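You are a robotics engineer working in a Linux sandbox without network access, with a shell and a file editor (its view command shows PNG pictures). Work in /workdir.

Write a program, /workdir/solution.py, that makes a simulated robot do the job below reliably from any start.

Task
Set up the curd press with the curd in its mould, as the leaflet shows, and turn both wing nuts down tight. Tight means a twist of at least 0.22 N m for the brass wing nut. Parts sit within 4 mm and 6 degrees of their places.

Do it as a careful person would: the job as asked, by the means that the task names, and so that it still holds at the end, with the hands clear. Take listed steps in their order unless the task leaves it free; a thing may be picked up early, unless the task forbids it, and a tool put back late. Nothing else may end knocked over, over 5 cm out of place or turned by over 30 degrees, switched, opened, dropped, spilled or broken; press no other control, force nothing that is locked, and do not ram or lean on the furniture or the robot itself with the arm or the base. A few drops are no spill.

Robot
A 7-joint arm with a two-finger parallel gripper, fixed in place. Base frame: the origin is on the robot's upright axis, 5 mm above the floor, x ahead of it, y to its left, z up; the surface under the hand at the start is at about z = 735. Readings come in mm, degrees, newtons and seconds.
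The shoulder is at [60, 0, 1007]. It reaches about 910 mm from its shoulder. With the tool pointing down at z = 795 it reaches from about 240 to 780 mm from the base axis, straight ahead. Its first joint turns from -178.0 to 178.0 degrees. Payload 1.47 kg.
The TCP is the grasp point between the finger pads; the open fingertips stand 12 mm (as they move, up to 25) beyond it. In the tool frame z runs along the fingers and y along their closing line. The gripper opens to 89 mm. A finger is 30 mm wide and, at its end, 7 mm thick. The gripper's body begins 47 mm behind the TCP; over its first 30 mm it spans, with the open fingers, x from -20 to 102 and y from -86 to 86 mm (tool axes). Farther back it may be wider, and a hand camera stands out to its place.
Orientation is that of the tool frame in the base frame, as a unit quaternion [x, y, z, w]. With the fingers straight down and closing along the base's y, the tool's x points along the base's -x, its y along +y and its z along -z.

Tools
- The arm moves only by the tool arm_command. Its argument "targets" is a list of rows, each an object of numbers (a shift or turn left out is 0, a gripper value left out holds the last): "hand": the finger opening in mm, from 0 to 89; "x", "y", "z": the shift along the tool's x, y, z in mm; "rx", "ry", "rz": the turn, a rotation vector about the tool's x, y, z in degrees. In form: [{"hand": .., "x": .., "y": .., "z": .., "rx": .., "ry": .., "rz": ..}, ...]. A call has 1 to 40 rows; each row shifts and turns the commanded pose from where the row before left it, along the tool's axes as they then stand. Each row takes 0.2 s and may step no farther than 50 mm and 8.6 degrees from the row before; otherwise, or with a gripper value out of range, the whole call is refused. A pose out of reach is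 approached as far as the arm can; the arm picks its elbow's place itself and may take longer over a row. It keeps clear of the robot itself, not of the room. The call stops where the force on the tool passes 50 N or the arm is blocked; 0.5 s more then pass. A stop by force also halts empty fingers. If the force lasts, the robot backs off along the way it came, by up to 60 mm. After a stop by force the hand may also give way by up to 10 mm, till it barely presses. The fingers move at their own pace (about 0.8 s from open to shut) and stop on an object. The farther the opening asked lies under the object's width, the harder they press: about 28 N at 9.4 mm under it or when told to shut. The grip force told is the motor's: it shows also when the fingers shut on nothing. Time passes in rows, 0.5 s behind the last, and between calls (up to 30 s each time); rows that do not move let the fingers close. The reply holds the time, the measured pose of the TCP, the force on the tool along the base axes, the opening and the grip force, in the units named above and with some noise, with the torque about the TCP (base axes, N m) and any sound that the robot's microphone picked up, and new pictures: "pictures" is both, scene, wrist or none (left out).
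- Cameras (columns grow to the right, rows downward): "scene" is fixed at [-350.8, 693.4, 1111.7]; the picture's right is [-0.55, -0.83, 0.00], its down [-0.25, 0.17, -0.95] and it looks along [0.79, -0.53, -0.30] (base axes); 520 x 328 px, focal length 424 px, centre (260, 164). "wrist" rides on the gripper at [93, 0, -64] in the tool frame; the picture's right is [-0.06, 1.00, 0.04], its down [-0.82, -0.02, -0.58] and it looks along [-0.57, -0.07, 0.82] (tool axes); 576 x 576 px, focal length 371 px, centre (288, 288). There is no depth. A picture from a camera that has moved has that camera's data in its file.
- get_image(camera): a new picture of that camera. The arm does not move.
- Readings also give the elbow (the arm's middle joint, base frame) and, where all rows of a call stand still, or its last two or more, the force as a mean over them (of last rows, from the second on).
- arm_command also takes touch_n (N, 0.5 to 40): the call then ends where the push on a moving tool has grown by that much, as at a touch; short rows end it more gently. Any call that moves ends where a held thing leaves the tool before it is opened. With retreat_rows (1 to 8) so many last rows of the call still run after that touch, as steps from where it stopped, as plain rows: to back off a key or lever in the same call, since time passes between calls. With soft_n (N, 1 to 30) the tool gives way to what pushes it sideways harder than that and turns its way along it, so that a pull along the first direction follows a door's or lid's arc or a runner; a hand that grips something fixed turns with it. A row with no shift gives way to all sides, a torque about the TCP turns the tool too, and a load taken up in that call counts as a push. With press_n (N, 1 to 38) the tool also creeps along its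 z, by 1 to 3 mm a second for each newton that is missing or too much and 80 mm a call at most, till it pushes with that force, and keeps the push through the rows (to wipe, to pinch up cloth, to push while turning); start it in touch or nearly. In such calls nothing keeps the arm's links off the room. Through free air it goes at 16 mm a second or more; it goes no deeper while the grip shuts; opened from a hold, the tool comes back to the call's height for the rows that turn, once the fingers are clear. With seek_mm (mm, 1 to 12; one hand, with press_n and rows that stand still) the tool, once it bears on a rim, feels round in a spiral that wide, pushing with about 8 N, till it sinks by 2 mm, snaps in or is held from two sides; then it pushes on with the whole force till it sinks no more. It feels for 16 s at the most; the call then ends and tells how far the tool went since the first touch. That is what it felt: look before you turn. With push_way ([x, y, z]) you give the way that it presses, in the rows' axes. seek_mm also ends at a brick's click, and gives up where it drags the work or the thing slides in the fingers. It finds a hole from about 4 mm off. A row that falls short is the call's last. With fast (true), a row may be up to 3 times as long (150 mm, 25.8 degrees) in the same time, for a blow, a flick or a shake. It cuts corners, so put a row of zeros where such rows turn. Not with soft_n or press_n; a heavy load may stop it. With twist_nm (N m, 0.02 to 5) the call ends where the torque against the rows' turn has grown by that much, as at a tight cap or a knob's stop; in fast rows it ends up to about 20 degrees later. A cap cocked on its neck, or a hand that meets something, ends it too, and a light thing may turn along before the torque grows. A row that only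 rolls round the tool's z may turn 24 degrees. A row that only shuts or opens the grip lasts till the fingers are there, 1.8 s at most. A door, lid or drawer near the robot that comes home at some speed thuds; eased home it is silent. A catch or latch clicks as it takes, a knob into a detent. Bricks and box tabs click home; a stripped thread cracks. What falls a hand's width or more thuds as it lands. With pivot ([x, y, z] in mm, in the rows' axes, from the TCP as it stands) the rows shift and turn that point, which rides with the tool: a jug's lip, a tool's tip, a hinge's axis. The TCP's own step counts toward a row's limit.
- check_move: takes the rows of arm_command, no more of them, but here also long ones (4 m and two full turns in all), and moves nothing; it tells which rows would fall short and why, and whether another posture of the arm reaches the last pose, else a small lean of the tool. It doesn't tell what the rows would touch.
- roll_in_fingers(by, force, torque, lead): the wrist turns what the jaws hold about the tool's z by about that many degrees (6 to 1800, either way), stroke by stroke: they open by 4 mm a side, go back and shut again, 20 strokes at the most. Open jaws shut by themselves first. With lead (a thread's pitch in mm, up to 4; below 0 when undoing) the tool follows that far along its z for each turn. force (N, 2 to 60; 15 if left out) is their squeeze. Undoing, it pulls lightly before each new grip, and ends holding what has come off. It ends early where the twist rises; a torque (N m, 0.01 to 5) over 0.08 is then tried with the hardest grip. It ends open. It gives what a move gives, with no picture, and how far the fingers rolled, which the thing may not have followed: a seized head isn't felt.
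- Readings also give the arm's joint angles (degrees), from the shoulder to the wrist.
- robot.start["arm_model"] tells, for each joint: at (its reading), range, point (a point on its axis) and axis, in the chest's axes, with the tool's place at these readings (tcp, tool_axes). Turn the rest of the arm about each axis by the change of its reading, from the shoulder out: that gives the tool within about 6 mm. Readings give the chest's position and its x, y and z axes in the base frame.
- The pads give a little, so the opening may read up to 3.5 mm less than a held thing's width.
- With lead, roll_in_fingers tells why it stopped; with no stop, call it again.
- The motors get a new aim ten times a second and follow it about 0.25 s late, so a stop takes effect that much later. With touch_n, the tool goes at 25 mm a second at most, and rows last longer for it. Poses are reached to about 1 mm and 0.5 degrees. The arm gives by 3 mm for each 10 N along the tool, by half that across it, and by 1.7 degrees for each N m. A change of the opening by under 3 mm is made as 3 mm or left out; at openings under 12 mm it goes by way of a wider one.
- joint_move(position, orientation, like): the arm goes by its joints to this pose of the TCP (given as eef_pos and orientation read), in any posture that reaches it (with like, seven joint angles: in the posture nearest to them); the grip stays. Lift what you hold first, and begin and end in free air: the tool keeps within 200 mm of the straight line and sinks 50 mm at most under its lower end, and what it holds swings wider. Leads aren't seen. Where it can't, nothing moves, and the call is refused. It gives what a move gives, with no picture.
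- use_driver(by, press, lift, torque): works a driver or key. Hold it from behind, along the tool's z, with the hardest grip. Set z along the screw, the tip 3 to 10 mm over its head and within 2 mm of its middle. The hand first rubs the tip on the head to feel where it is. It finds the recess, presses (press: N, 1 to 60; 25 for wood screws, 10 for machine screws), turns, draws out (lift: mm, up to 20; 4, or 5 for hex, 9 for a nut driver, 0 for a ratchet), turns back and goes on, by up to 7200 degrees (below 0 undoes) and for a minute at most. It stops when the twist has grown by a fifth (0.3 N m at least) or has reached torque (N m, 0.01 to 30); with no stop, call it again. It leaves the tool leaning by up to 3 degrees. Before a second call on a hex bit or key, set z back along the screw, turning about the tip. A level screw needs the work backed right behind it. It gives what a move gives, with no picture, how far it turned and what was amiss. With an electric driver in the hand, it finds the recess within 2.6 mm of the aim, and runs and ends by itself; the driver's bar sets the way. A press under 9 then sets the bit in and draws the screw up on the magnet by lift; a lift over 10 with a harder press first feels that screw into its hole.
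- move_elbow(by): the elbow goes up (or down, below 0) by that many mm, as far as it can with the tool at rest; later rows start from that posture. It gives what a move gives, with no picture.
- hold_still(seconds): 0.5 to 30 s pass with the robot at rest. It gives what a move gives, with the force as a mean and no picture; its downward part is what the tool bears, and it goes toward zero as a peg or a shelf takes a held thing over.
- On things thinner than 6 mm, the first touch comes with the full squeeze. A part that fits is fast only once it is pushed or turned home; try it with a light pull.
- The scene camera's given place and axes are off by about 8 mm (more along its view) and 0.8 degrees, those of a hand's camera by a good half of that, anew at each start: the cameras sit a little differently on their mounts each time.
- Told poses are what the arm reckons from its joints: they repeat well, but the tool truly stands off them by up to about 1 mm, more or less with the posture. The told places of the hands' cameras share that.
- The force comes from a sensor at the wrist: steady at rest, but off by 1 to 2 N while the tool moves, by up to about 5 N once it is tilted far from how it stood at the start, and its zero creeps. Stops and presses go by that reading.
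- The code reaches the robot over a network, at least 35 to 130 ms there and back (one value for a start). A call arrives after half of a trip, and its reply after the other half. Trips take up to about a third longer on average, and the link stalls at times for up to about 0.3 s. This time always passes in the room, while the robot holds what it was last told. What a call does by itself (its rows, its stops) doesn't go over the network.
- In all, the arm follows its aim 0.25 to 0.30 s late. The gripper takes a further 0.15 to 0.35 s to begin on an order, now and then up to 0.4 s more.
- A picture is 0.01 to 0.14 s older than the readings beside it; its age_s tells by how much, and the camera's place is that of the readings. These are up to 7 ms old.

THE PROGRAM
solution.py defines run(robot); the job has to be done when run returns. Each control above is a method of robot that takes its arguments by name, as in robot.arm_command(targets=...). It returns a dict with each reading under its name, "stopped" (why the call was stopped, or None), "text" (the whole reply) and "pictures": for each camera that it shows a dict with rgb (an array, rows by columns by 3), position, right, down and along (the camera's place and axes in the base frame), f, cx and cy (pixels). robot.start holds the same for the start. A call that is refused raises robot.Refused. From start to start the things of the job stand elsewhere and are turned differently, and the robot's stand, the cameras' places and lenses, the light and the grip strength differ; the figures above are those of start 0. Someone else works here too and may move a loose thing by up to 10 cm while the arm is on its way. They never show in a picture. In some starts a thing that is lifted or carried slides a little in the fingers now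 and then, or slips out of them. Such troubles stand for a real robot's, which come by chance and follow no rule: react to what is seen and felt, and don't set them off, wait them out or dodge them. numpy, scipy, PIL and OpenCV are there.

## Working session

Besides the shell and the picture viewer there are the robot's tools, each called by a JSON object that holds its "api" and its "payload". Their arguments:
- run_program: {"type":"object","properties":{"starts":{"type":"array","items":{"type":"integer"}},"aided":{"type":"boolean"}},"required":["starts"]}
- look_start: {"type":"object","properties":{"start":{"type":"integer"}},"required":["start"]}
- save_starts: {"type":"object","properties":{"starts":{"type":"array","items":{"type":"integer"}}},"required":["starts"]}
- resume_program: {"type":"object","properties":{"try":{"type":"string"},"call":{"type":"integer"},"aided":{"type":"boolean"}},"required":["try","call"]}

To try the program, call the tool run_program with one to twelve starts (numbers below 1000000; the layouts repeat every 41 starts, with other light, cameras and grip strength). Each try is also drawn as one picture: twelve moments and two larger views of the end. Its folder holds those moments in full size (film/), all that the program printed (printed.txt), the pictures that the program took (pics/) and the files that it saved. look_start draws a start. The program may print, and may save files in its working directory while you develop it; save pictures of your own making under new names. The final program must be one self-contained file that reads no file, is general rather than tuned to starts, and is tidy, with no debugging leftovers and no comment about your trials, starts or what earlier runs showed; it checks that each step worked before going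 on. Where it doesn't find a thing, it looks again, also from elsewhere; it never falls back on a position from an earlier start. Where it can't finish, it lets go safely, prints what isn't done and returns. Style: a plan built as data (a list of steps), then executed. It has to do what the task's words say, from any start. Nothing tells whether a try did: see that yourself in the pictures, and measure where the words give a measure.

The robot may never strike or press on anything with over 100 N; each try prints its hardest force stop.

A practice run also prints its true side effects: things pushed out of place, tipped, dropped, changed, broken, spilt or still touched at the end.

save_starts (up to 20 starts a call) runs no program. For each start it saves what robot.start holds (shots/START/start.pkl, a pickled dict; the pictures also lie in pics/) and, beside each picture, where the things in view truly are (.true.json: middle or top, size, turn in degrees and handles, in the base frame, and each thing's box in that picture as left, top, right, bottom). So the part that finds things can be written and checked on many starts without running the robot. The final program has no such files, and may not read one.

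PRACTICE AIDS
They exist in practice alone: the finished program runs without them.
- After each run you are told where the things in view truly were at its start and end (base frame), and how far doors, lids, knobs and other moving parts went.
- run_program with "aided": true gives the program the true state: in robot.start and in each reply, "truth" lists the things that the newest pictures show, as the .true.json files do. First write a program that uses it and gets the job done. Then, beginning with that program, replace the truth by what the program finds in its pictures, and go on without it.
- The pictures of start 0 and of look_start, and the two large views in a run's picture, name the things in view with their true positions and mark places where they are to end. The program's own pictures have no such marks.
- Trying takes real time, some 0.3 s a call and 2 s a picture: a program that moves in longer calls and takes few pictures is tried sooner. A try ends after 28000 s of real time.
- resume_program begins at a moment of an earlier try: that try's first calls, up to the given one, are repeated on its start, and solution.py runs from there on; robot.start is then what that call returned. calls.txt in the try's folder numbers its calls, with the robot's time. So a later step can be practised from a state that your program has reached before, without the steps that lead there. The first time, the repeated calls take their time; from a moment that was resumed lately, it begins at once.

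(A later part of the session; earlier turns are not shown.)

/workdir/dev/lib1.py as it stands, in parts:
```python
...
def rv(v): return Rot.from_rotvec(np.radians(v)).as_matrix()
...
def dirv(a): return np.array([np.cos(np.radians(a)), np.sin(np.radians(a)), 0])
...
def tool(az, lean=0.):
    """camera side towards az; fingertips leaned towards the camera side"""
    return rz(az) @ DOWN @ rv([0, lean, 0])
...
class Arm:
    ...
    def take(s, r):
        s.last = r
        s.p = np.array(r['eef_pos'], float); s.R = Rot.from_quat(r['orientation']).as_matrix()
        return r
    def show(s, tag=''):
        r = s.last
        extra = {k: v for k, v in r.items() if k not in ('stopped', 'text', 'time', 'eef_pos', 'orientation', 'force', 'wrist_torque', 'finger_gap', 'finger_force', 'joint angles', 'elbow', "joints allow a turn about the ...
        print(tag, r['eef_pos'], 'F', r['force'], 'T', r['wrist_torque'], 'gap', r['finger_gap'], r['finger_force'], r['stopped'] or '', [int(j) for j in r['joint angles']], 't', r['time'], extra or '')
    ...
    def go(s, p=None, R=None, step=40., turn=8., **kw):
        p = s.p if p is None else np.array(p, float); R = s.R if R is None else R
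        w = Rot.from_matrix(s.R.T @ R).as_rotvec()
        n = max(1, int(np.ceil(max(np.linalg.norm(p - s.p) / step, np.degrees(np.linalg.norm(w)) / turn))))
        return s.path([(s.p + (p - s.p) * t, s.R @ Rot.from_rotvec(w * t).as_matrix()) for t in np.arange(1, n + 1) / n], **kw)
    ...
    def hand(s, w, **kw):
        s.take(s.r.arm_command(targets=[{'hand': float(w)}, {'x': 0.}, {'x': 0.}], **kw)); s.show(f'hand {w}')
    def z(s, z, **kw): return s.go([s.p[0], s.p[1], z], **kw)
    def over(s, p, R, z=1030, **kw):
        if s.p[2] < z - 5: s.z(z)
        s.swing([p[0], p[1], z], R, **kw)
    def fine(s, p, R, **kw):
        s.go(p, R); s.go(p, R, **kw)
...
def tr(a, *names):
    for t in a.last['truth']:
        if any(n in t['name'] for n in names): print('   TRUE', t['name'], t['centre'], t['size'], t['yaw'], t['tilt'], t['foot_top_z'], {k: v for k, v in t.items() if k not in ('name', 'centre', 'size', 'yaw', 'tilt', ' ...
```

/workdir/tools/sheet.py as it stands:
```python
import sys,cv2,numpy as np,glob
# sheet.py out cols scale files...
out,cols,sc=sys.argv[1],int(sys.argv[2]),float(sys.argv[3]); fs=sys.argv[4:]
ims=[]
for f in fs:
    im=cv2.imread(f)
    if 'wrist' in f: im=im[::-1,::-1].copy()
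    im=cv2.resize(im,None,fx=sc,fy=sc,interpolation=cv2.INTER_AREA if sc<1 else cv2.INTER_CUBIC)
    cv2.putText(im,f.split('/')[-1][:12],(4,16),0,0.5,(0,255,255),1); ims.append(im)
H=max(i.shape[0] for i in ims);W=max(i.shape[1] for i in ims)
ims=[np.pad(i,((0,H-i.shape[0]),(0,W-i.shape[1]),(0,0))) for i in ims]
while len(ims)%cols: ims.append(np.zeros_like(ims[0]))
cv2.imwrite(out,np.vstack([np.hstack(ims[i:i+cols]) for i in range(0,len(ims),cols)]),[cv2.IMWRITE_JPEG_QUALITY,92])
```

```bash
cd /workdir; cat > tools/log.sh <<'E'
#!/bin/bash
d=${1:-$(ls -d runs/* | tail -1)}; [ -d "$d" ] || d=$(ls -d runs/$1*)
sed -E "s/ \[-?[0-9]+(, -?[0-9]+){6}\]//; s/, /,/g; s/ +/ /g" $d/printed.txt
E
chmod +x tools/log.sh; tools/log.sh | grep -E "TRUE|hand|touch|sound|stop" | cut -c1-220 | head -70
```

```text
hand 0 [238.1,212.6,768.0] F [0.6,0.2,0.4] T [-0.03,0.1,0.0] gap 0.0 21.3 t 14.0 {'mean force': [0.51,-0.03,0.47]}
 TRUE steel drip dish [344.0,313.0,746.0] [110.0,110.0,22.0] -47.0 0 [735.0,757.0] 
 TRUE steel drip dish [344.0,313.0,746.0] [110.0,110.0,22.0] -47.0 0 [735.0,757.0] 
 TRUE steel drip dish [344.0,313.0,746.0] [110.0,110.0,22.0] -47.0 0 [735.0,757.0] 
 err [ 0.9 -0. 6.1] [-0.1 -0.3 -0.1] [411.8,134.5,804.6] F [-0.1,-0.2,1.2] T [0.02,0.04,0.01] gap 0.0 20.8 stopped in row 11: the force on the tool changed by as much as was asked; the commanded pose now lies on the row'
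 TRUE steel drip dish [344.0,313.0,746.0] [110.0,110.0,22.0] -47.0 0 [735.0,757.0] 
hand 14 [412.6,134.8,806.3] F [0.9,0.0,3.7] T [0.02,0.11,-0.02] gap 14.1 0.1 t 25.6 {'mean force': [0.88,0.01,2.88]}
 TRUE steel drip dish [344.0,313.0,746.0] [110.0,110.0,22.0] -47.0 0 [735.0,757.0] 
 TRUE steel drip dish [344.0,313.0,746.0] [110.0,110.0,22.0] -47.0 0 [735.0,757.0] 
hand 55 [263.9,520.3,807.1] F [0.6,-0.2,0.7] T [0.04,0.08,-0.01] gap 66.8 28.1 t 40.1 {'mean force': [0.49,-0.08,0.47]}
 TRUE white mould [264.0,520.0,774.0] [67.0,67.0,66.0] -77.0 0 [741.0,807.0] 
 TRUE white mould [263.0,519.0,996.0] [67.0,67.0,66.0] -77.0 0 [963.0,1029.0] 
 TRUE white mould [465.0,148.0,824.0] [67.0,67.0,66.0] -147.0 0 [791.0,857.0] 
 err [ 0.2 -0.5 7.5] [ 0.1 -0. 0.2] [465.2,147.5,841.5] F [-0.1,-0.4,1.0] T [0.04,0.04,0.0] gap 66.8 28.1 stopped in row 11: the force on the tool changed by as much as was asked; the commanded pose now lies on the row's
 TRUE white mould [465.0,148.0,808.0] [67.0,67.0,66.0] -147.0 0 [775.0,841.0] 
hand 80 [465.2,147.5,841.5] F [0.4,-0.2,0.2] T [0.04,0.06,-0.01] gap 79.6 0.0 t 52.1 {'mean force': [0.25,-0.31,0.34]}
 TRUE white mould [465.0,148.0,808.0] [67.0,67.0,66.0] -147.0 0 [775.0,841.0] 
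 TRUE white mould [465.0,148.0,808.0] [67.0,67.0,66.0] -147.0 0 [775.0,841.0] 
hand 64 [199.3,384.5,781.6] F [0.5,-0.2,0.8] T [0.03,0.07,-0.01] gap 63.6 0.0 t 64.0 {'mean force': [0.47,-0.26,0.74]}
hand 60 [199.3,384.5,781.6] F [0.4,-0.3,0.8] T [0.05,0.06,0.0] gap 59.6 0.0 t 65.2 {'mean force': [0.49,-0.28,0.73]}
hand 56.8 [199.2,384.6,781.7] F [0.3,-0.2,1.2] T [0.05,0.08,-0.01] gap 57.1 0.9 t 66.4 {'mean force': [0.37,-0.24,0.97]}
 TRUE round curd [217.0,371.0,756.0] [58.0,58.0,42.0] 10.0 0 [735.0,777.0] 
 TRUE white mould [465.0,148.0,808.0] [67.0,67.0,66.0] -147.0 0 [775.0,841.0] 
 TRUE round curd [217.0,371.0,756.0] [58.0,58.0,42.0] 10.0 0 [735.0,777.0] 
 TRUE round curd [217.0,371.0,756.0] [58.0,58.0,42.0] 10.0 0 [735.0,777.0] 
hand 70 [464.6,148.6,864.0] F [0.4,-0.4,0.6] T [0.06,0.06,0.0] gap 69.5 0.0 t 79.6 {'mean force': [0.45,-0.37,0.58]}
 TRUE round curd [217.0,371.0,756.0] [58.0,58.0,42.0] 10.0 0 [735.0,777.0] 
hand 0 [147.1,494.1,781.6] F [0.0,-0.3,0.6] T [0.04,0.02,-0.01] gap 22.1 28.1 t 91.9 {'mean force': [0.04,-0.37,0.5]}
 TRUE blue follower disc [147.0,494.0,754.0] [59.0,59.0,38.0] -144.0 0 [735.0,773.0] 
 TRUE blue follower disc [147.0,492.0,1003.0] [59.0,59.0,38.0] -144.0 0 [984.0,1022.0] 
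 TRUE blue follower disc [464.0,148.0,866.0] [59.0,59.0,38.0] 146.0 0 [847.0,886.0] 
 TRUE blue follower disc [464.0,147.0,833.0] [59.0,59.0,38.0] 146.0 0 [813.0,852.0] 
hand 32 [464.4,147.5,860.2] F [0.4,-0.5,0.3] T [0.08,0.06,-0.01] gap 31.5 0.1 t 105.5 {'mean force': [0.46,-0.45,0.4]}
 TRUE blue follower disc [463.0,148.0,798.0] [59.0,59.0,38.0] 143.0 0 [779.0,817.0] 
 TRUE blue follower disc [463.0,148.0,798.0] [59.0,59.0,38.0] 143.0 0 [779.0,817.0] 
hand 0 [387.7,22.0,786.4] F [0.6,-0.8,0.3] T [0.15,0.09,-0.01] gap 42.8 27.0 t 117.9 {'mean force': [0.54,-0.58,0.45]}
 TRUE wooden pusher block [388.0,22.0,758.0] [43.0,43.0,46.0] -149.0 0 [735.0,781.0] 
 TRUE wooden pusher block [388.0,21.0,1002.0] [43.0,43.0,46.0] -149.0 0 [979.0,1025.0] 
 TRUE wooden pusher block [464.0,148.0,889.0] [43.0,43.0,46.0] -39.0 0 [866.0,912.0] 
 TRUE wooden pusher block [464.0,148.0,851.0] [43.0,43.0,46.0] -39.0 1 [828.0,875.0] 
hand 60 [464.8,147.9,879.4] F [0.3,-0.4,0.2] T [0.06,0.05,0.0] gap 59.6 0.0 t 131.9 {'mean force': [0.38,-0.19,0.16]}
 TRUE wooden pusher block [464.0,148.0,814.0] [43.0,43.0,46.0] -34.0 0 [791.0,837.0] 
 TRUE wooden pusher block [464.0,148.0,814.0] [43.0,43.0,46.0] -34.0 0 [791.0,837.0] 
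 TRUE curd press base [465.0,148.0,836.0] [250.0,170.0,203.0] -56.0 0 [735.0,938.0] 
 TRUE steel drip dish [344.0,313.0,746.0] [110.0,110.0,22.0] -47.0 0 [735.0,757.0] 
 TRUE white mould [464.0,148.0,808.0] [67.0,67.0,66.0] -147.0 0 [775.0,841.0] 
 TRUE round curd [217.0,371.0,756.0] [58.0,58.0,42.0] 10.0 0 [735.0,777.0] 
 TRUE blue follower disc [464.0,148.0,798.0] [59.0,59.0,38.0] 144.0 0 [779.0,817.0] 
 TRUE wooden pusher block [464.0,148.0,814.0] [43.0,43.0,46.0] -34.0 0 [791.0,837.0] 
 TRUE pressure bar [580.0,-82.0,744.0] [224.0,36.0,18.0] 114.0 0 [735.0,753.0] 
 TRUE black spacer [613.0,-316.0,744.0] [22.0,22.0,18.0] 164.0 0 [735.0,753.0] 
 TRUE black spacer [539.0,-115.0,744.0] [22.0,22.0,18.0] 30.0 0 [735.0,753.0] 
 TRUE brass wing nut [562.0,-192.0,743.0] [44.0,17.0,23.0] -107.0 90 [735.0,752.0] 
 TRUE leaflet [663.0,240.0,862.0] [403.0,185.0,254.0] -59.0 0 [735.0,989.0] 
```

```bash
cd /workdir; tools/log.sh | grep stopped | head -1 | cut -c100-600
cat >> dev/lib1.py <<'E'
_log = open('log.txt', 'w')
def print(*a):
    _log.write(' '.join(str(x) for x in a) + '\n'); _log.flush()
def get(a, name, near=None):
    ts = [t for t in a.last['truth'] if name in t['name']]
    if near is not None: ts.sort(key=lambda t: np.linalg.norm(np.array(t['centre'][:2]) - near[:2]))
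    t = ts[0]
    return np.array([*t['centre'][:2], t['foot_top_z'][0]]), t
E
sed -i 's#\$d/printed.txt#$(find $d -name log.txt | head -1)#' tools/log.sh
cat > dev/e3.py <<'E'
def run(robot):
    a = Arm(robot)
    Z = 735
    B = np.array([465.5, 148, Z + 40])
    def reach(c, off, R, w, name):
        c = np.array(c, float)
        a.over(c + off, R, hand=w)
        a.go(c + off + [0, 0, 60], R, pictures='wrist')
        g = get(a, name, c)[0] + off
        a.go(g + [0, 0, 45], R)
        a.fine(g, R)
    def pick(c, off, R, w, name, shut=0):
        reach(c, off, R, w, name)
        a.hand(shut, pictures='wrist'); tr(a, name)
        a.z(1030, pictures='wrist'); tr(a, name)
    def put(g, R, w, name, up=15, depth=8, n=3):
        a.over(g, R)
        a.fine(g + [0, 0, up], R, pictures='wrist'); tr(a, name)
        a.go(g - [0, 0, depth], R, step=2, touch_n=n); tr(a, name)
        a.hand(w, pictures='wrist'); tr(a, name)
        a.z(a.p[2] + 60, pictures='wrist'); tr(a, name)
    D = np.array([274., 255, Z])
    R0 = tool(-40)
    off = lambda R0: 55.8 * R0[:, 1] + [0, 0, 33.5]
    R = R0 @ rv([9, 0, 0])
    pick(D, off(R0), R, 16, 'dish')
    R0 = tool(-56 - 20)
    put(B + off(R0), R0 @ rv([9, 0, 0]), 14, 'dish')
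    RP = tool(-10)
    pick([264., 520, 741], np.array([0, 0, 66]), tool(60), 89, 'mould', 55)
    put(B + [0, 0, 69], RP, 80, 'mould')
    reach([199., 385, Z], np.array([0, 0, 41]), tool(60), 80, 'round curd')
    for w in (64, 60, 56.8, 61, 56.4, 61, 56, 61, 55.7): a.hand(w)
    a.z(a.p[2] + 10, step=3, still=3); tr(a, 'round curd')
    a.z(1030, pictures='wrist', step=25); tr(a, 'round curd')
    a.over(B, RP); a.fine(B + [0, 0, 69 + 41 + 6], RP, pictures='wrist'); tr(a, 'round curd', 'mould')
    a.go(B + [0, 0, 69 + 15], RP, step=2, touch_n=3, pictures='wrist'); tr(a, 'round curd')
    a.hand(70, pictures='wrist'); tr(a, 'round curd')
    a.z(a.p[2] + 60, pictures='wrist')
    pick([147., 494, Z], np.array([0, 0, 46]), tool(60), 45, 'follower')
    put(B + [0, 0, 6 + 42 + 46], RP, 32, 'follower', up=28)
    pick([388., 22, Z], np.array([0, 0, 51]), tool(-120), 65, 'pusher')
    put(B + [0, 0, 6 + 42 + 38 + 51], RP, 60, 'pusher', up=8, depth=30)
    a.z(1030, pictures='both'); tr(a, 'dish', 'mould', 'curd', 'foll')
E
cat dev/lib1.py dev/e3.py > solution.py
```

```text
.0 20.8 stopped in row 11: the force on the tool changed by as much as was asked; the commanded pose now lies on the row's line,as far along as the tool got t 23.8 {'stopped in row 11': "the force on the tool changed by as much as was asked; the commanded pose now lies on the row's line,as far along as the tool got"}
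```

{"api": "run_program", "payload": {"starts": [0], "aided": true}}

```text
start 0: the program ran to its end; ended at 144 s after 81 calls; force stops 0; side effects: none; picture: runs/008_start0/film.png
truly, at the start (base frame, mm): curd press base middle [465.0, 148.0, 836.0], turned -56.0 degrees; steel drip dish middle [274.0, 255.0, 746.0], turned -45.0 degrees; white mould middle [264.0, 520.0, 774.0], turned -77.0 degrees; round curd middle [199.0, 385.0, 756.0], turned 13.0 degrees; blue follower disc middle [147.0, 494.0, 754.0], turned -144.0 degrees; wooden pusher block middle [388.0, 22.0, 758.0], turned -149.0 degrees; pressure bar middle [580.0, -82.0, 744.0], turned 114.0 degrees; black spacer middle [613.0, -316.0, 744.0], turned 164.0 degrees; black spacer middle [539.0, -115.0, 744.0], turned 30.0 degrees; brass wing nut middle [715.0, -78.0, 743.0], turned 116.0 degrees; brass wing nut middle [562.0, -192.0, 743.0], turned -107.0 degrees; small slate board middle [304.0, 520.0, 738.0], turned -11.0 degrees; leaflet middle [663.0, 240.0, 862.0], turned -59.0 degrees
truly, at the end (base frame, mm): curd press base middle [465.0, 148.0, 836.0], turned -56.0 degrees; steel drip dish middle [465.0, 147.0, 786.0], turned -83.0 degrees; white mould middle [465.0, 148.0, 812.0], turned -146.0 degrees; blue follower disc middle [465.0, 147.0, 844.0], turned 146.0 degrees; wooden pusher block middle [465.0, 148.0, 860.0], turned -39.0 degrees; pressure bar middle [580.0, -82.0, 744.0], turned 114.0 degrees; black spacer middle [613.0, -316.0, 744.0], turned 164.0 degrees; black spacer middle [539.0, -115.0, 744.0], turned 30.0 degrees; brass wing nut middle [562.0, -192.0, 743.0], turned -107.0 degrees; leaflet middle [663.0, 240.0, 862.0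], turned -59.0 degrees
```

```bash
cd /workdir; tools/log.sh | grep -E "TRUE|hand|touch|sound|stop" | sed -E 's/: the force on the tool changed.*//; s/\.0([],])/\1/g' | uniq | cut -c1-200 | head -70; tail -1 $(ls -d runs/* | tail -1)/calls.txt
```

```text
hand 0 [239,212.5,768.7] F [1,-0.2,0.9] T [0.03,0.16,-0.01] gap 5.2 27.7 t 14.0 {'mean force': [0.94,-0.21,0.78]}
 TRUE steel drip dish [275,253,746] [110,110,22] -48.0 0 [735,757] 
 TRUE steel drip dish [273,252,1006] [110,110,22] -48.0 0 [995,1017] 
 TRUE steel drip dish [464,146,800] [110,110,22] -84.0 0 [789,811] 
 err [0.1 0.4 8.2] [-0.1 0.1 0.3] [411.5,134.9,808.7] F [0.7,0.3,0.9] T [-0.04,0.11,0.02] gap 5.2 27.2 stopped in row 10
 TRUE steel drip dish [465,147,786] [110,110,22] -83.0 0 [775,797] 
hand 14 [411.5,134.9,808.7] F [0.6,-0.1,0.3] T [0.02,0.09,0] gap 14.1 0.0 t 25.0 {'mean force': [0.48,0.08,0.32]}
 TRUE steel drip dish [465,147,786] [110,110,22] -83.0 0 [775,797] 
hand 55 [263.9,520.9,807.9] F [0.2,-0.3,0.5] T [0.01,0.02,-0.01] gap 66.8 28.0 t 39.3 {'mean force': [0.07,-0.27,0.41]}
 TRUE white mould [264,520,774] [67,67,66] -77.0 0 [741,807] 
 TRUE white mould [264,518,995] [67,67,66] -77.0 0 [962,1028] 
 TRUE white mould [465,148,825] [67,67,66] -147.0 0 [792,858] 
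 err [-0.1 0. 10.4] [-0. -0.2 0.2] [465.4,148,846.4] F [0.4,-0.5,0.9] T [0.03,0.07,0.01] gap 66.8 28.1 stopped in row 9
 TRUE white mould [465,148,812] [67,67,66] -146.0 0 [779,845] 
hand 80 [465.4,148,846.4] F [0.2,-0.2,0.3] T [0.03,0.04,0] gap 79.6 0.1 t 51.0 {'mean force': [0.34,-0.22,0.3]}
 TRUE white mould [465,148,812] [67,67,66] -146.0 0 [779,845] 
hand 64 [199.4,384.7,776.8] F [0.1,0.1,0.7] T [-0.01,0.01,-0.02] gap 63.6 0.1 t 62.7 {'mean force': [0.16,-0.04,0.63]}
hand 60 [199.4,384.7,776.8] F [0.1,0,0.8] T [0,0.03,-0.02] gap 59.6 0.0 t 63.9 {'mean force': [0.14,0.06,0.71]}
hand 56.8 [199.4,384.8,777] F [-0.1,0.1,1.3] T [0.01,0.05,-0.02] gap 57.1 0.5 t 65.2 {'mean force': [-0.01,0.13,0.99]}
hand 61 [199.5,384.8,776.3] F [0.3,0,0.6] T [0.01,0.04,-0.01] gap 61.1 0.1 t 66.4 {'mean force': [0.14,0.02,1.06]}
hand 56.4 [199.5,384.9,776.6] F [0.3,0,1.3] T [-0.01,0.05,-0.02] gap 56.5 1.1 t 68.0 {'mean force': [0.28,-0.01,0.99]}
hand 61 [199.5,384.9,776.6] F [0.3,0,0.5] T [0,0.04,-0.01] gap 61.1 0.1 t 69.5 {'mean force': [0.32,0.04,0.74]}
hand 56 [199.4,384.7,776.3] F [0.3,-0.2,-0.2] T [0.03,0.04,-0.01] gap 56.5 0.8 stopped in row 3: the held thing left the tool; the commanded pose is now the measured one t 71.7 {'mean force': [0.25,-0
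hand 61 [199.4,384.7,776.3] F [0.2,0.1,0.4] T [-0.01,0.03,-0.01] gap 60.5 0.0 t 73.1 {'mean force': [0.27,-0.12,0.29]}
hand 55.7 [199.4,384.7,776.5] F [0.2,-0.3,1.2] T [0.03,0.05,-0.01] gap 56.1 0.9 t 74.7 {'mean force': [0.24,-0.23,0.8]}
 TRUE round curd [200,386,766] [58,58,42] 12.0 0 [745,787] 
 err [ 0.2 -0.5 -77.8] [ 0.2 -0. 0.2] [199.7,385,952.2] F [0.5,-0.2,-0.3] T [0.03,0.08,0] gap 55.6 0.9 stopped in row 7: the held thing left the tool; the commanded pose is now the measured one t 78.6
 TRUE round curd [200,385,930] [58,58,42] 12.0 1 [909,952] 
 TRUE white mould [465,148,812] [67,67,66] -146.0 0 [779,845] 
 TRUE round curd [466,147,867] [58,58,42] -58.0 0 [845,888] 
 err [ 0.9 -0.9 8. ] [0. 0.1 0.1] [466.4,147.1,867] F [0.1,-0.7,0.7] T [0.05,0.03,-0.02] gap 56.1 1.7 stopped in row 15
 TRUE round curd [466,147,840] [58,58,42] -58.0 0 [819,861] 
hand 70 [466.4,147.1,867] F [0.2,-0.3,0.4] T [0.05,0.03,-0.01] gap 69.9 0.1 t 90.5 {'mean force': [0.18,-0.31,0.48]}
 TRUE round curd [466,147,804] [58,58,42] -59.0 0 [783,825] 
hand 0 [147.3,494.1,781.3] F [0.1,0,0.4] T [0.02,-0.01,0] gap 22.1 27.7 t 102.5 {'mean force': [0.23,-0.25,0.47]}
 TRUE blue follower disc [147,494,754] [59,59,38] -144.0 0 [735,773] 
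 TRUE blue follower disc [147,493,1002] [59,59,38] -144.0 0 [983,1021] 
 TRUE blue follower disc [465,148,869] [59,59,38] 146.0 0 [850,888] 
 err [-0.5 -0.6 10.4] [-0.1 0.1 -0.1] [465,147.4,871.4] F [0.1,-0.4,0.1] T [0.05,0.01,-0.01] gap 22.1 28.1 stopped in row 15
 TRUE blue follower disc [465,147,844] [59,59,38] 146.0 0 [825,863] 
hand 32 [465,147.5,871.4] F [0.3,-0.3,0.5] T [0.04,0.05,-0.01] gap 31.5 0.1 t 115.6 {'mean force': [0.1,-0.32,0.35]}
 TRUE blue follower disc [465,147,844] [59,59,38] 146.0 0 [825,863] 
hand 0 [388,21.9,786.9] F [0.6,-0.7,0.5] T [0.09,0.08,-0.01] gap 42.8 27.5 t 128.2 {'mean force': [0.49,-0.53,0.57]}
 TRUE wooden pusher block [388,22,758] [43,43,46] -149.0 0 [735,781] 
 TRUE wooden pusher block [388,23,1001] [43,43,46] -149.0 0 [978,1024] 
 TRUE wooden pusher block [465,147,891] [43,43,46] -39.0 0 [868,914] 
 err [ 0. -0.1 6.9] [ 0.1 -0.5 -0.1] [465.5,147.9,888.9] F [0,-0.3,0.8] T [0.03,0.03,0] gap 42.8 27.7 stopped in row 19
 TRUE wooden pusher block [465,148,860] [43,43,46] -39.0 0 [837,883] 
hand 60 [465.5,147.9,889] F [0.2,-0.1,0.5] T [0.02,0.03,0] gap 59.6 0.1 t 142.1 {'mean force': [0.25,-0.19,0.61]}
 TRUE wooden pusher block [465,148,860] [43,43,46] -39.0 0 [837,883] 
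 TRUE curd press base [465,148,836] [250,170,203] -56.0 0 [735,938] 
 TRUE steel drip dish [465,147,786] [110,110,22] -83.0 0 [775,797] 
 TRUE white mould [465,148,812] [67,67,66] -146.0 0 [779,845] 
 TRUE blue follower disc [465,147,844] [59,59,38] 146.0 0 [825,863] 
81 144.3 s arm_command
```

```bash
cd /workdir
cat > tools/l.sh <<'E'
#!/bin/bash
/workdir/tools/log.sh $1 | sed -E "s/: the force on the tool changed.* t ([0-9.]+).*/ touch/; s/\.0([], ])/\1/g; s/F \[[^]]*\] (.*)\{'mean force': (\[[^]]*\])/Fm \2 \1/; s/ t [0-9.]+//" | uniq | cut -c1-${2:-200}
E
chmod +x tools/l.sh
cat > dev/e4.py <<'E'
def run(robot):
    a = Arm(robot)
    Z = 735
    B = np.array([465.5, 148, Z]); YAW = -55.8
    def reach(c, off, R, w, name):
        c = np.array(c, float)
        a.over(c + off, R, hand=w)
        a.go(c + off + [0, 0, 60], R, pictures='wrist')
        g = get(a, name, c)[0] + off
        a.go(g + [0, 0, 25], R)
        a.fine(g, R)
    def pick(c, off, R, w, name, shut=0):
        reach(c, off, R, w, name)
        a.hand(shut, pictures='wrist'); tr(a, name)
        a.z(1030, pictures='wrist'); tr(a, name)
    pick([580, -82, Z], np.array([0, 0, 26]), tool(-66), 55, 'bar')
    R = tool(YAW)
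    a.over(B, R); a.fine(B + [0, 0, 203 + 26 + 6], R, pictures='wrist'); tr(a, 'bar')
    a.go(B + [0, 0, 203 + 26 - 10], R, step=1, touch_n=3, pictures='wrist'); tr(a, 'bar')
    a.z(Z + 148 + 26 - 5, step=5, touch_n=5, pictures='wrist'); tr(a, 'bar')
    a.hand(55, pictures='wrist'); tr(a, 'bar')
    if a.p[2] > Z + 180: return
    for c, s in (([539, -115, Z], 1), ([613, -316, Z], -1)):
        pick(c, np.array([0, 0, 30]), tool(-66) if s == 1 else tool(100), 36, 'spacer')
        g = B + s * 85 * dirv(YAW) + [0, 0, 203 + 30]; R = tool(34)
        a.over(g, R); a.fine(g + [0, 0, 6], R, pictures='wrist'); tr(a, 'spacer')
        a.go(g - [0, 0, 42], R, step=2, touch_n=3, pictures='wrist'); tr(a, 'spacer')
        a.hand(36); tr(a, 'spacer')
    # nut: wings along yaw -107; top side towards -197
    N = np.array([562., -192, Z]); R = tool(163, -45)
    a.over(N, R, hand=60)
    a.go(N + [0, 0, 100], R, pictures='both')
E
cat dev/lib1.py dev/e4.py > solution.py
```

```text
(no output)
```

{"api": "resume_program", "payload": {"try": "008_start0", "call": 81, "aided": true}}

```text
start 0: the program ran to its end; ended at 228 s after 43 calls; force stops 0; side effects: none; picture: runs/009_start0/film.png
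truly, at the start (base frame, mm): curd press base middle [465.0, 148.0, 836.0], turned -56.0 degrees; steel drip dish middle [274.0, 255.0, 746.0], turned -45.0 degrees; white mould middle [264.0, 520.0, 774.0], turned -77.0 degrees; round curd middle [199.0, 385.0, 756.0], turned 13.0 degrees; blue follower disc middle [147.0, 494.0, 754.0], turned -144.0 degrees; wooden pusher block middle [388.0, 22.0, 758.0], turned -149.0 degrees; pressure bar middle [580.0, -82.0, 744.0], turned 114.0 degrees; black spacer middle [613.0, -316.0, 744.0], turned 164.0 degrees; black spacer middle [539.0, -115.0, 744.0], turned 30.0 degrees; brass wing nut middle [715.0, -78.0, 743.0], turned 116.0 degrees; brass wing nut middle [562.0, -192.0, 743.0], turned -107.0 degrees; small slate board middle [304.0, 520.0, 738.0], turned -11.0 degrees; leaflet middle [663.0, 240.0, 862.0], turned -59.0 degrees
truly, at the end (base frame, mm): curd press base middle [465.0, 148.0, 836.0], turned -56.0 degrees; steel drip dish middle [465.0, 147.0, 786.0], turned -83.0 degrees; white mould middle [465.0, 148.0, 812.0], turned -146.0 degrees; wooden pusher block middle [465.0, 148.0, 860.0], turned -39.0 degrees; pressure bar middle [466.0, 148.0, 893.0], turned 124.0 degrees; black spacer middle [417.0, 219.0, 911.0], turned 96.0 degrees; black spacer middle [513.0, 77.0, 911.0], turned 130.0 degrees; brass wing nut middle [715.0, -78.0, 743.0], turned 116.0 degrees; brass wing nut middle [562.0, -192.0, 743.0], turned -107.0 degrees; yellow mug middle [718.0, -527.0, 948.0], turned -170.0 degrees; leaflet middle [663.0, 240.0, 862.0], turned -59.0 degrees
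truly, parts that move: pod machine lid turns from 0 (shut) to 95 (open) degrees: -0 at the start, -0 to -0 on the way, -0 at the end; baking counter top first drawer slides from 0 (shut) to 435 (open) mm: 0 at the start, 0 to 0 on the way, 0 at the end; baking counter second first drawer slides from 0 (shut) to 435 (open) mm: 0 at the start, 0 to 0 on the way, 0 at the end
```

```bash
cd /workdir; tools/l.sh | grep -E "TRUE|hand|touch|sound|stop" | head -70;  tools/log.sh | tail -2; tail -4 $(ls -d runs/* | tail -1)/calls.txt
```

```text
hand 0 [579.9,-81.8,760.9] Fm [0.24,-0.17,0.73] T [0.25,0.21,0.09] gap 35.9 27.4 }
 TRUE pressure bar [580,-82,744] [224,36,18] 114 0 [735,753] 
 TRUE pressure bar [579,-84,1013] [224,36,18] 114 0 [1003,1022] 
 TRUE pressure bar [466,147,952] [224,36,18] 124 0 [943,962] 
 err [-0.2 0. 8.7] [-0.2 -0.1 0. ] [465.3,148,962.7] F [0,-0.3,-0.7] T [0.1,0.05,-0.01] gap 35.9 27.7 stopped in row 10 touch
 TRUE pressure bar [465,148,946] [224,36,18] 124 0 [937,955] 
 err [0.3 0.3 5.3] [ 0.1 -0.1 0. ] [465.6,148.3,909.3] F [-0.4,0.1,1] T [0.03,0.01,-0.01] gap 35.9 27.3 stopped in row 12 touch
 TRUE pressure bar [466,148,893] [224,36,18] 124 0 [884,902] 
hand 55 [465.6,148.3,909.3] Fm [-0.02,-0.22,0.46] T [0.04,-0.01,0] gap 55.2 0.1 }
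 TRUE pressure bar [466,148,893] [224,36,18] 124 0 [884,902] 
hand 0 [538.9,-115.5,765.2] Fm [-0.07,-0.32,0.58] T [0.05,0,-0.01] gap 22.1 28.1 }
 TRUE black spacer [613,-316,744] [22,22,18] 164 0 [735,753] 
 TRUE black spacer [539,-115,744] [22,22,18] 30 0 [735,753] 
 TRUE black spacer [613,-316,744] [22,22,18] 164 0 [735,753] 
 TRUE black spacer [537,-114,1008] [22,22,18] 30 0 [999,1017] 
 TRUE black spacer [613,-316,744] [22,22,18] 164 0 [735,753] 
 TRUE black spacer [512,77,952] [22,22,18] 130 0 [943,961] 
 err [ 0.2 -0.3 6. ] [ 0.1 -0.1 -0.1] [513.5,77.4,932] F [0,-0.1,1.1] T [0.04,0.01,-0.01] gap 22.1 27.9 stopped in row 23 touch
 TRUE black spacer [613,-316,744] [22,22,18] 164 0 [735,753] 
 TRUE black spacer [513,77,911] [22,22,18] 130 0 [902,920] 
hand 36 [513.5,77.4,932.1] Fm [0.09,-0.25,0.57] T [0.05,0.03,-0.01] gap 35.7 0 }
 TRUE black spacer [613,-316,744] [22,22,18] 164 0 [735,753] 
 TRUE black spacer [513,77,911] [22,22,18] 130 0 [902,920] 
hand 0 [612.3,-315.2,763.1] Fm [-0.05,-0.32,0.36] T [0.05,0,-0.01] gap 22.1 28 }
 TRUE black spacer [612,-316,744] [22,22,18] 164 0 [735,753] 
 TRUE black spacer [513,77,911] [22,22,18] 130 0 [902,920] 
 TRUE black spacer [612,-317,1010] [22,22,18] 164 0 [1001,1019] 
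 TRUE black spacer [513,77,911] [22,22,18] 130 0 [902,920] 
 TRUE black spacer [418,218,954] [22,22,18] 97 0 [945,964] 
 TRUE black spacer [513,77,911] [22,22,18] 130 0 [902,920] 
 err [ 0.4 0.4 37.7] [-0.3 0. -0. ] [418.1,218.7,963.7] F [-0.4,0,0.3] T [0.04,0,0] gap 22.1 27.5 stopped in row 7 touch
 TRUE black spacer [417,218,945] [22,22,18] 97 0 [936,954] 
 TRUE black spacer [513,77,911] [22,22,18] 130 0 [902,920] 
hand 36 [418.1,218.7,963.8] Fm [-0.1,-0.17,0.49] T [0.02,-0.02,0] gap 35.9 0.1 }
 TRUE black spacer [417,219,911] [22,22,18] 96 0 [902,920] 
 TRUE black spacer [513,77,911] [22,22,18] 130 0 [902,920] 
 err [ 1. -0.1 -0.8] [0.1 0.2 0.1] [563.0,-192.1,1029.2] F [-0.6,-0.4,0.1] T [0.05,-0.04,0.05] gap 60.1 0.0 t 225.5 
 err [ 0.5 1.1 -0.5] [0. 0.1 0.2] [562.5,-190.9,834.5] F [0.0,-0.4,0.4] T [0.08,0.04,0.04] gap 60.1 0.0 t 227.7 
121 215.9 s arm_command
122 224.5 s arm_command
123 225.5 s arm_command
124 227.7 s arm_command
```

```bash
cd /workdir
tail -7 runs/009_start0/calls.txt
cat > dev/e5.py <<'E'
def run(robot):
    a = Arm(robot)
    Z = 735
    N = np.array([562., -192, Z]); ax = dirv(163); G = N + 8.5 * ax + [0, 0, 8.5]
    th = 57; R = tool(-17, th)
    g = np.array([-15 + 5.3, 0, 23.4 - 4.8])
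    a.over(N, R, hand=56)
    a.go(G - R @ g + [0, 0, 50], R, pictures='wrist'); tr(a, 'wing')
    a.fine(G - R @ g + [0, 0, 10], R)
    a.go(G - R @ g - [0, 0, 8], R, step=1, touch_n=3, pictures='wrist')
    a.fine(G - R @ g, R)
    a.hand(0, pictures='wrist'); tr(a, 'wing')
    a.z(a.p[2] + 40, pictures='wrist'); tr(a, 'wing')
    R = tool(-17, th - 90)
    G = N + [0, 0, 20]
    a.go(G - R @ g + [0, 0, 30], R, pictures='wrist'); tr(a, 'wing')
    a.go(G - R @ g - [0, 0, 8], R, step=2, touch_n=2, pictures='wrist'); tr(a, 'wing')
    a.hand(56, pictures='wrist'); tr(a, 'wing')
    a.z(a.p[2] + 40)
    R = tool(-17)
    a.go(N + [0, 0, 70], R, pictures='wrist'); tr(a, 'wing')
    N = get(a, 'wing', N)[0]
    a.fine(N + [0, 0, 34], R)
    a.hand(0, pictures='wrist'); tr(a, 'wing')
    a.hand(56)
    R = tool(73)
    a.fine(N + [0, 0, 30], R); a.hand(25)
    a.hand(0, pictures='wrist'); tr(a, 'wing')
    ROD = np.array([513.4, 77.6, 938])
    a.over(ROD, R)
    a.fine(ROD + [0, 0, 36], R, pictures='wrist'); tr(a, 'wing')
    a.go(ROD + [0, 0, 15], R, step=1, touch_n=3, pictures='wrist'); tr(a, 'wing')
    a.take(robot.roll_in_fingers(by=360, lead=1.25, force=30)); a.show('roll'); print(a.last['text'].split('time:')[0])
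    a.take(robot.get_image(camera='wrist')); tr(a, 'wing')
E
cat dev/lib1.py dev/e5.py > solution.py
```

```text
118 211.1 s arm_command
119 213.2 s arm_command
120 214.8 s arm_command
121 215.9 s arm_command
122 224.5 s arm_command
123 225.5 s arm_command
124 227.7 s arm_command
```

{"api": "resume_program", "payload": {"try": "009_start0", "call": 121, "aided": true}}

```text
start 0: the program crashed; ended at 303 s after 29 calls; force stops 0; side effects: press nut1 is still touched; picture: runs/010_start0/film.png
truly, at the start (base frame, mm): curd press base middle [465.0, 148.0, 836.0], turned -56.0 degrees; steel drip dish middle [274.0, 255.0, 746.0], turned -45.0 degrees; white mould middle [264.0, 520.0, 774.0], turned -77.0 degrees; round curd middle [199.0, 385.0, 756.0], turned 13.0 degrees; blue follower disc middle [147.0, 494.0, 754.0], turned -144.0 degrees; wooden pusher block middle [388.0, 22.0, 758.0], turned -149.0 degrees; pressure bar middle [580.0, -82.0, 744.0], turned 114.0 degrees; black spacer middle [613.0, -316.0, 744.0], turned 164.0 degrees; black spacer middle [539.0, -115.0, 744.0], turned 30.0 degrees; brass wing nut middle [715.0, -78.0, 743.0], turned 116.0 degrees; brass wing nut middle [562.0, -192.0, 743.0], turned -107.0 degrees; small slate board middle [304.0, 520.0, 738.0], turned -11.0 degrees; leaflet middle [663.0, 240.0, 862.0], turned -59.0 degrees
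truly, at the end (base frame, mm): curd press base middle [453.0, 144.0, 836.0], turned -48.0 degrees; steel drip dish middle [453.0, 142.0, 786.0], turned -75.0 degrees; white mould middle [454.0, 143.0, 812.0], turned -138.0 degrees; blue follower disc middle [453.0, 142.0, 844.0], turned 154.0 degrees; wooden pusher block middle [453.0, 143.0, 860.0], turned -30.0 degrees; pressure bar middle [454.0, 143.0, 892.0], turned 133.0 degrees; black spacer middle [395.0, 206.0, 910.0], turned 106.0 degrees; black spacer middle [511.0, 81.0, 910.0], turned -168.0 degrees; brass wing nut middle [510.0, 81.0, 938.0], turned 44.0 degrees; leaflet middle [663.0, 240.0, 862.0], turned -59.0 degrees
truly, parts that move: pod machine lid turns from 0 (shut) to 95 (open) degrees: -0 at the start, -0 to -0 on the way, -0 at the end; baking counter top first drawer slides from 0 (shut) to 435 (open) mm: 0 at the start, 0 to 0 on the way, 0 at the end; baking counter second first drawer slides from 0 (shut) to 435 (open) mm: 0 at the start, 0 to 0 on the way, 0 at the end
Traceback (most recent call last):
  File "solution.py", line 110, in run
    a.take(robot.get_image(camera='wrist')); tr(a, 'wing')
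    ~~~~~~^^^^^^^^^^^^^^^^^^^^^^^^^^^^^^^^^
  File "solution.py", line 26, in take
    s.p = np.array(r['eef_pos'], float); s.R = Rot.from_quat(r['orientation']).as_matrix()
                   ~^^^^^^^^^^^
KeyError: 'eef_pos'
```

```bash
cd /workdir; tools/l.sh "" 400 | grep -v "715,-78";  tail -4 $(ls -d runs/* | tail -1)/calls.txt; python3 tools/sheet.py pics/a.jpg 5 0.55 $(ls runs/010_start0/pics/*wrist.png | tail -14)
```

```text
 err [-0.3 0.8 -1.9] [0.2 0.4 0.1] [561.7,-191.2,1028.1] F [0.1,-0.2,0.3] T [0.04,0.03,0.03] gap 56.1 0 
 err [ 1.3 -0.5 -0.1] [ 0.1 -0.3 0.2] [545.3,-187,811.7] F [-0.3,-0.5,0.1] T [0.06,-0.01,0.07] gap 56.1 0.1 
 TRUE brass wing nut [562,-192,743] [44,17,23] -107 90 [735,752] 
 err [-0. -0. 0.3] [-0.2 0. -0.2] [544,-186.5,772.1] F [-0.1,-0.4,0.5] T [0.05,0.04,0.05] gap 56.1 0.1 
 err [ 0.4 -0.4 -0.1] [-0.1 0.1 -0.1] [544.4,-186.9,771.7] F [-0.5,-0.4,0.4] T [0.05,0.02,0.06] gap 56.1 0.1 
 err [-0.4 0.1 5.4] [ 0.2 -0. 0.2] [543.6,-186.4,759.2] F [0,-0.4,0.7] T [0.02,0,0.05] gap 56.1 0 stopped in row 16 touch
 err [-0.5 -0.1 -0.3] [ 0.2 -0. 0.2] [543.5,-186.6,761.5] F [-0.3,-0.5,0.2] T [0.05,0,0.06] gap 56.1 0.1 
 err [ 0.8 -0.1 0.5] [-0.3 0.1 -0.3] [544.8,-186.6,762.3] F [-0.2,-0.4,0.3] T [0.05,0.03,0.05] gap 56.1 0 
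hand 0 [544.7,-186.6,762.3] Fm [-0.43,-0.39,0.34] T [0.06,-0.01,0.07] gap 43.3 27.8 }
 TRUE brass wing nut [562,-192,743] [44,17,23] -107 90 [735,752] 
 err [-0.4 0. 0.3] [ 0. -0. 0.2] [544.3,-186.6,802.6] F [-0.2,-0.5,0.1] T [0.06,0.02,0.06] gap 43.3 27.5 
 TRUE brass wing nut [561,-192,784] [44,17,23] -107 90 [775,792] 
 err [0.1 0.4 1. ] [ 0. 0. -0.3] [579.6,-196.9,796.3] F [-0.5,-0.5,0.2] T [0.06,-0.1,-0.06] gap 43.3 27.3 
 TRUE brass wing nut [562,-191,778] [44,17,23] -108 0 [767,790] 
 err [0.8 0. 7.1] [-0. -0. 0.3] [580.3,-197.3,764.4] F [-0.4,-0.2,1.3] T [0.02,-0.12,-0.04] gap 43.3 27.7 stopped in row 18 touch
 TRUE brass wing nut [562,-192,746] [44,17,23] -107 0 [735,758] 
hand 56 [580.3,-197.3,764.4] Fm [-0.47,-0.3,0.94] T [0.04,-0.11,-0.06] gap 56.5 0 }
 TRUE brass wing nut [562,-192,746] [44,17,23] -107 0 [735,758] 
 err [-0.1 -0.4 -0.2] [-0. -0.1 -0. ] [580.2,-197.7,804.2] F [-0.9,-0.3,-0.1] T [0.05,-0.1,-0.06] gap 56.5 0.1 
 err [0.4 0.8 0.7] [-0.1 0.2 -0.1] [562.4,-191.2,805.7] F [0,-0.7,0.4] T [0.11,0,-0.01] gap 56.5 0.2 
 TRUE brass wing nut [562,-192,746] [44,17,23] -107 0 [735,758] 
 err [0.1 0. 0.3] [ 0.2 -0.1 -0.1] [562.1,-192,769.3] F [0.1,-0.3,0.5] T [0.06,0.01,-0.01] gap 56.5 0 
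 err [ 0.3 -0.4 -0.6] [-0.2 0.1 0.3] [562.3,-192.4,768.4] F [0.1,0.1,0.5] T [0,0.01,0] gap 56.5 0 
hand 0 [561.9,-193,768.6] Fm [-0.06,-0.28,0.52] T [0.04,0.02,0] gap 43.3 27.6 }
 TRUE brass wing nut [562,-193,746] [44,17,23] -107 0 [735,758] 
hand 56 [561.9,-193,768.5] Fm [0,-0.27,0.51] T [0.04,0.01,0] gap 56.1 0.1 }
 err [-0.3 0.3 -0.7] [-0.1 -0.2 -0.1] [561.7,-191.7,764.3] F [-0.1,-0.3,0.5] T [0.05,0,-0.01] gap 56.1 0 
 err [-0.1 0.6 0.4] [ 0.2 0.1 -0.1] [561.9,-191.4,765.4] F [0,-0.5,0.7] T [0.08,0,0] gap 56.1 0.1 
hand 25 [561.9,-191.4,765.4] Fm [0.08,-0.41,0.68] T [0.06,-0.01,0] gap 25.2 0 }
hand 0 [561.9,-191.4,765.4] Fm [-0.01,-0.37,0.65] T [0.05,0.01,0] gap 16.8 27.7 }
 TRUE brass wing nut [562,-193,746] [44,17,23] -107 0 [735,758] 
 err [ 0.2 -0.5 -0.1] [0. 0. 0.] [562.1,-191.9,1029.9] F [0.4,-0.1,0.4] T [0.02,0.05,-0.01] gap 16.8 28.3 
 err [ 0. -0.2 0.3] [-0.1 0.1 -0.1] [513.4,77.4,1030.3] F [-0.2,-0.3,-0.2] T [0.04,-0.04,0] gap 16.8 28.2 
 err [0.1 1. 0.3] [-0.1 0.1 -0.1] [513.5,78.6,974.3] F [0.2,-0.5,0.2] T [0.07,0.04,0] gap 16.8 28.1 
 err [ 0.3 -0.6 0.1] [ 0. -0. -0.1] [513.7,77,974.1] F [0.1,-0.6,0] T [0.09,0.02,0.01] gap 16.8 27.9 
 TRUE brass wing nut [513,76,955] [44,17,23] -107 0 [944,967] 
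 err [ 0.1 0.2 14.8] [-0.1 0.1 -0.1] [513.5,77.8,967.8] F [-0.4,0,0.8] T [0.07,0,0] gap 16.8 28.1 stopped in row 9 touch
 TRUE brass wing nut [513,76,949] [44,17,23] -107 0 [937,960] 
roll [509.4,79.4,964.7] Fm [0.05,-0.67,0.52] T [0.07,-0.03,-0.03] gap 4 26 the grip shut on nothing ,'fingers rolled': 210,'strokes': 2}

147 267.4 s arm_command
148 269.8 s arm_command
149 302.4 s roll_in_fingers
150 302.5 s get_image
```

View /workdir/pics/a.jpg

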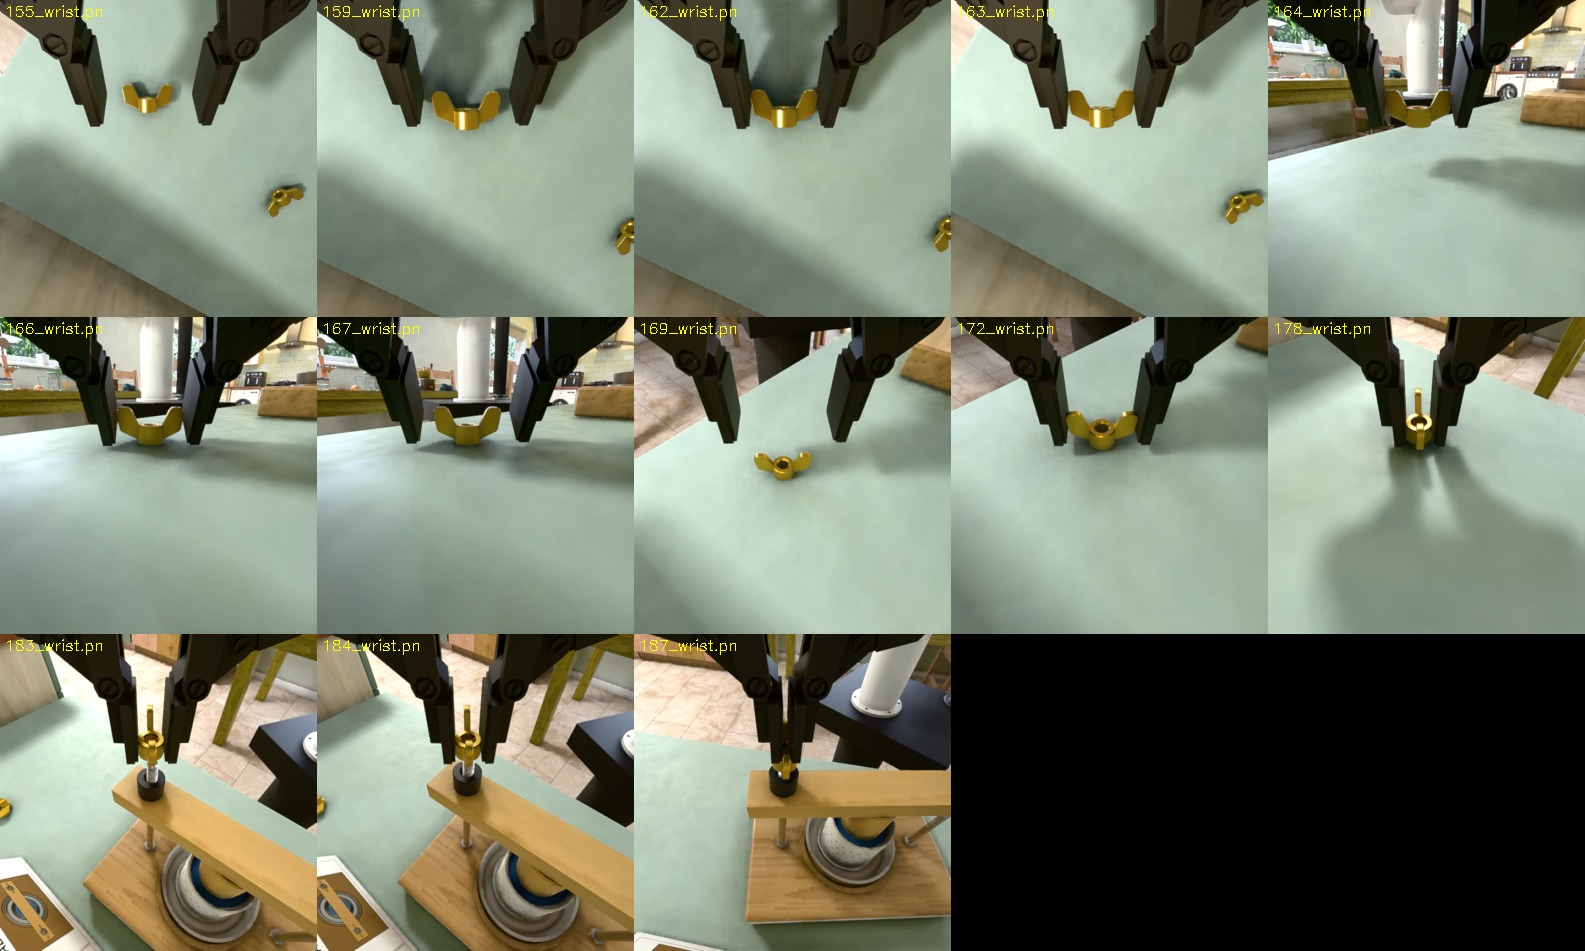

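```bash
cd /workdir
cat > dev/e6.py <<'E'
def run(robot):
    a = Arm(robot)
    def T(): 
        tr(a, 'base'); print('   NUT', get(a, 'wing', a.p)[1])
    a.go(still=5, press_n=5, seek_mm=3, pictures='wrist'); T()
    def roll(deg, lead=0., **kw):
        n = int(np.ceil(abs(deg) / 20))
        a.take(robot.arm_command(targets=[{'rz': deg / n, 'z': lead * deg / 360 / n}] * n, **kw)); a.show('roll')
    roll(180, 1.25, twist_nm=0.3, pictures='wrist'); T()
    for i in range(14):
        a.hand(56); roll(-180); a.hand(0)
        roll(180, 1.25, twist_nm=0.3); T()
        if a.last['stopped']: break
    a.hand(56, pictures='wrist'); T()
E
cat dev/lib1.py dev/e6.py > solution.py
```

```text
(no output)
```

{"api": "resume_program", "payload": {"try": "010_start0", "call": 148, "aided": true}}

```text
start 0: the program ran to its end; ended at 378 s after 47 calls; force stops 0; side effects: none; picture: runs/011_start0/film.png
truly, at the start (base frame, mm): curd press base middle [465.0, 148.0, 836.0], turned -56.0 degrees; steel drip dish middle [274.0, 255.0, 746.0], turned -45.0 degrees; white mould middle [264.0, 520.0, 774.0], turned -77.0 degrees; round curd middle [199.0, 385.0, 756.0], turned 13.0 degrees; blue follower disc middle [147.0, 494.0, 754.0], turned -144.0 degrees; wooden pusher block middle [388.0, 22.0, 758.0], turned -149.0 degrees; pressure bar middle [580.0, -82.0, 744.0], turned 114.0 degrees; black spacer middle [613.0, -316.0, 744.0], turned 164.0 degrees; black spacer middle [539.0, -115.0, 744.0], turned 30.0 degrees; brass wing nut middle [715.0, -78.0, 743.0], turned 116.0 degrees; brass wing nut middle [562.0, -192.0, 743.0], turned -107.0 degrees; small slate board middle [304.0, 520.0, 738.0], turned -11.0 degrees; leaflet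 middle [663.0, 240.0, 862.0], turned -59.0 degrees
truly, at the end (base frame, mm): curd press base middle [465.0, 148.0, 836.0], turned -56.0 degrees; steel drip dish middle [465.0, 147.0, 786.0], turned -83.0 degrees; white mould middle [465.0, 148.0, 812.0], turned -146.0 degrees; blue follower disc middle [465.0, 147.0, 844.0], turned 146.0 degrees; wooden pusher block middle [465.0, 148.0, 860.0], turned -39.0 degrees; pressure bar middle [466.0, 148.0, 893.0], turned 124.0 degrees; black spacer middle [418.0, 219.0, 911.0], turned 96.0 degrees; black spacer middle [513.0, 77.0, 911.0], turned 130.0 degrees; brass wing nut middle [513.0, 78.0, 931.0], turned -66.0 degrees; leaflet middle [663.0, 240.0, 862.0], turned -59.0 degrees
truly, parts that move: pod machine lid turns from 0 (shut) to 95 (open) degrees: -0 at the start, -0 to -0 on the way, -0 at the end
```

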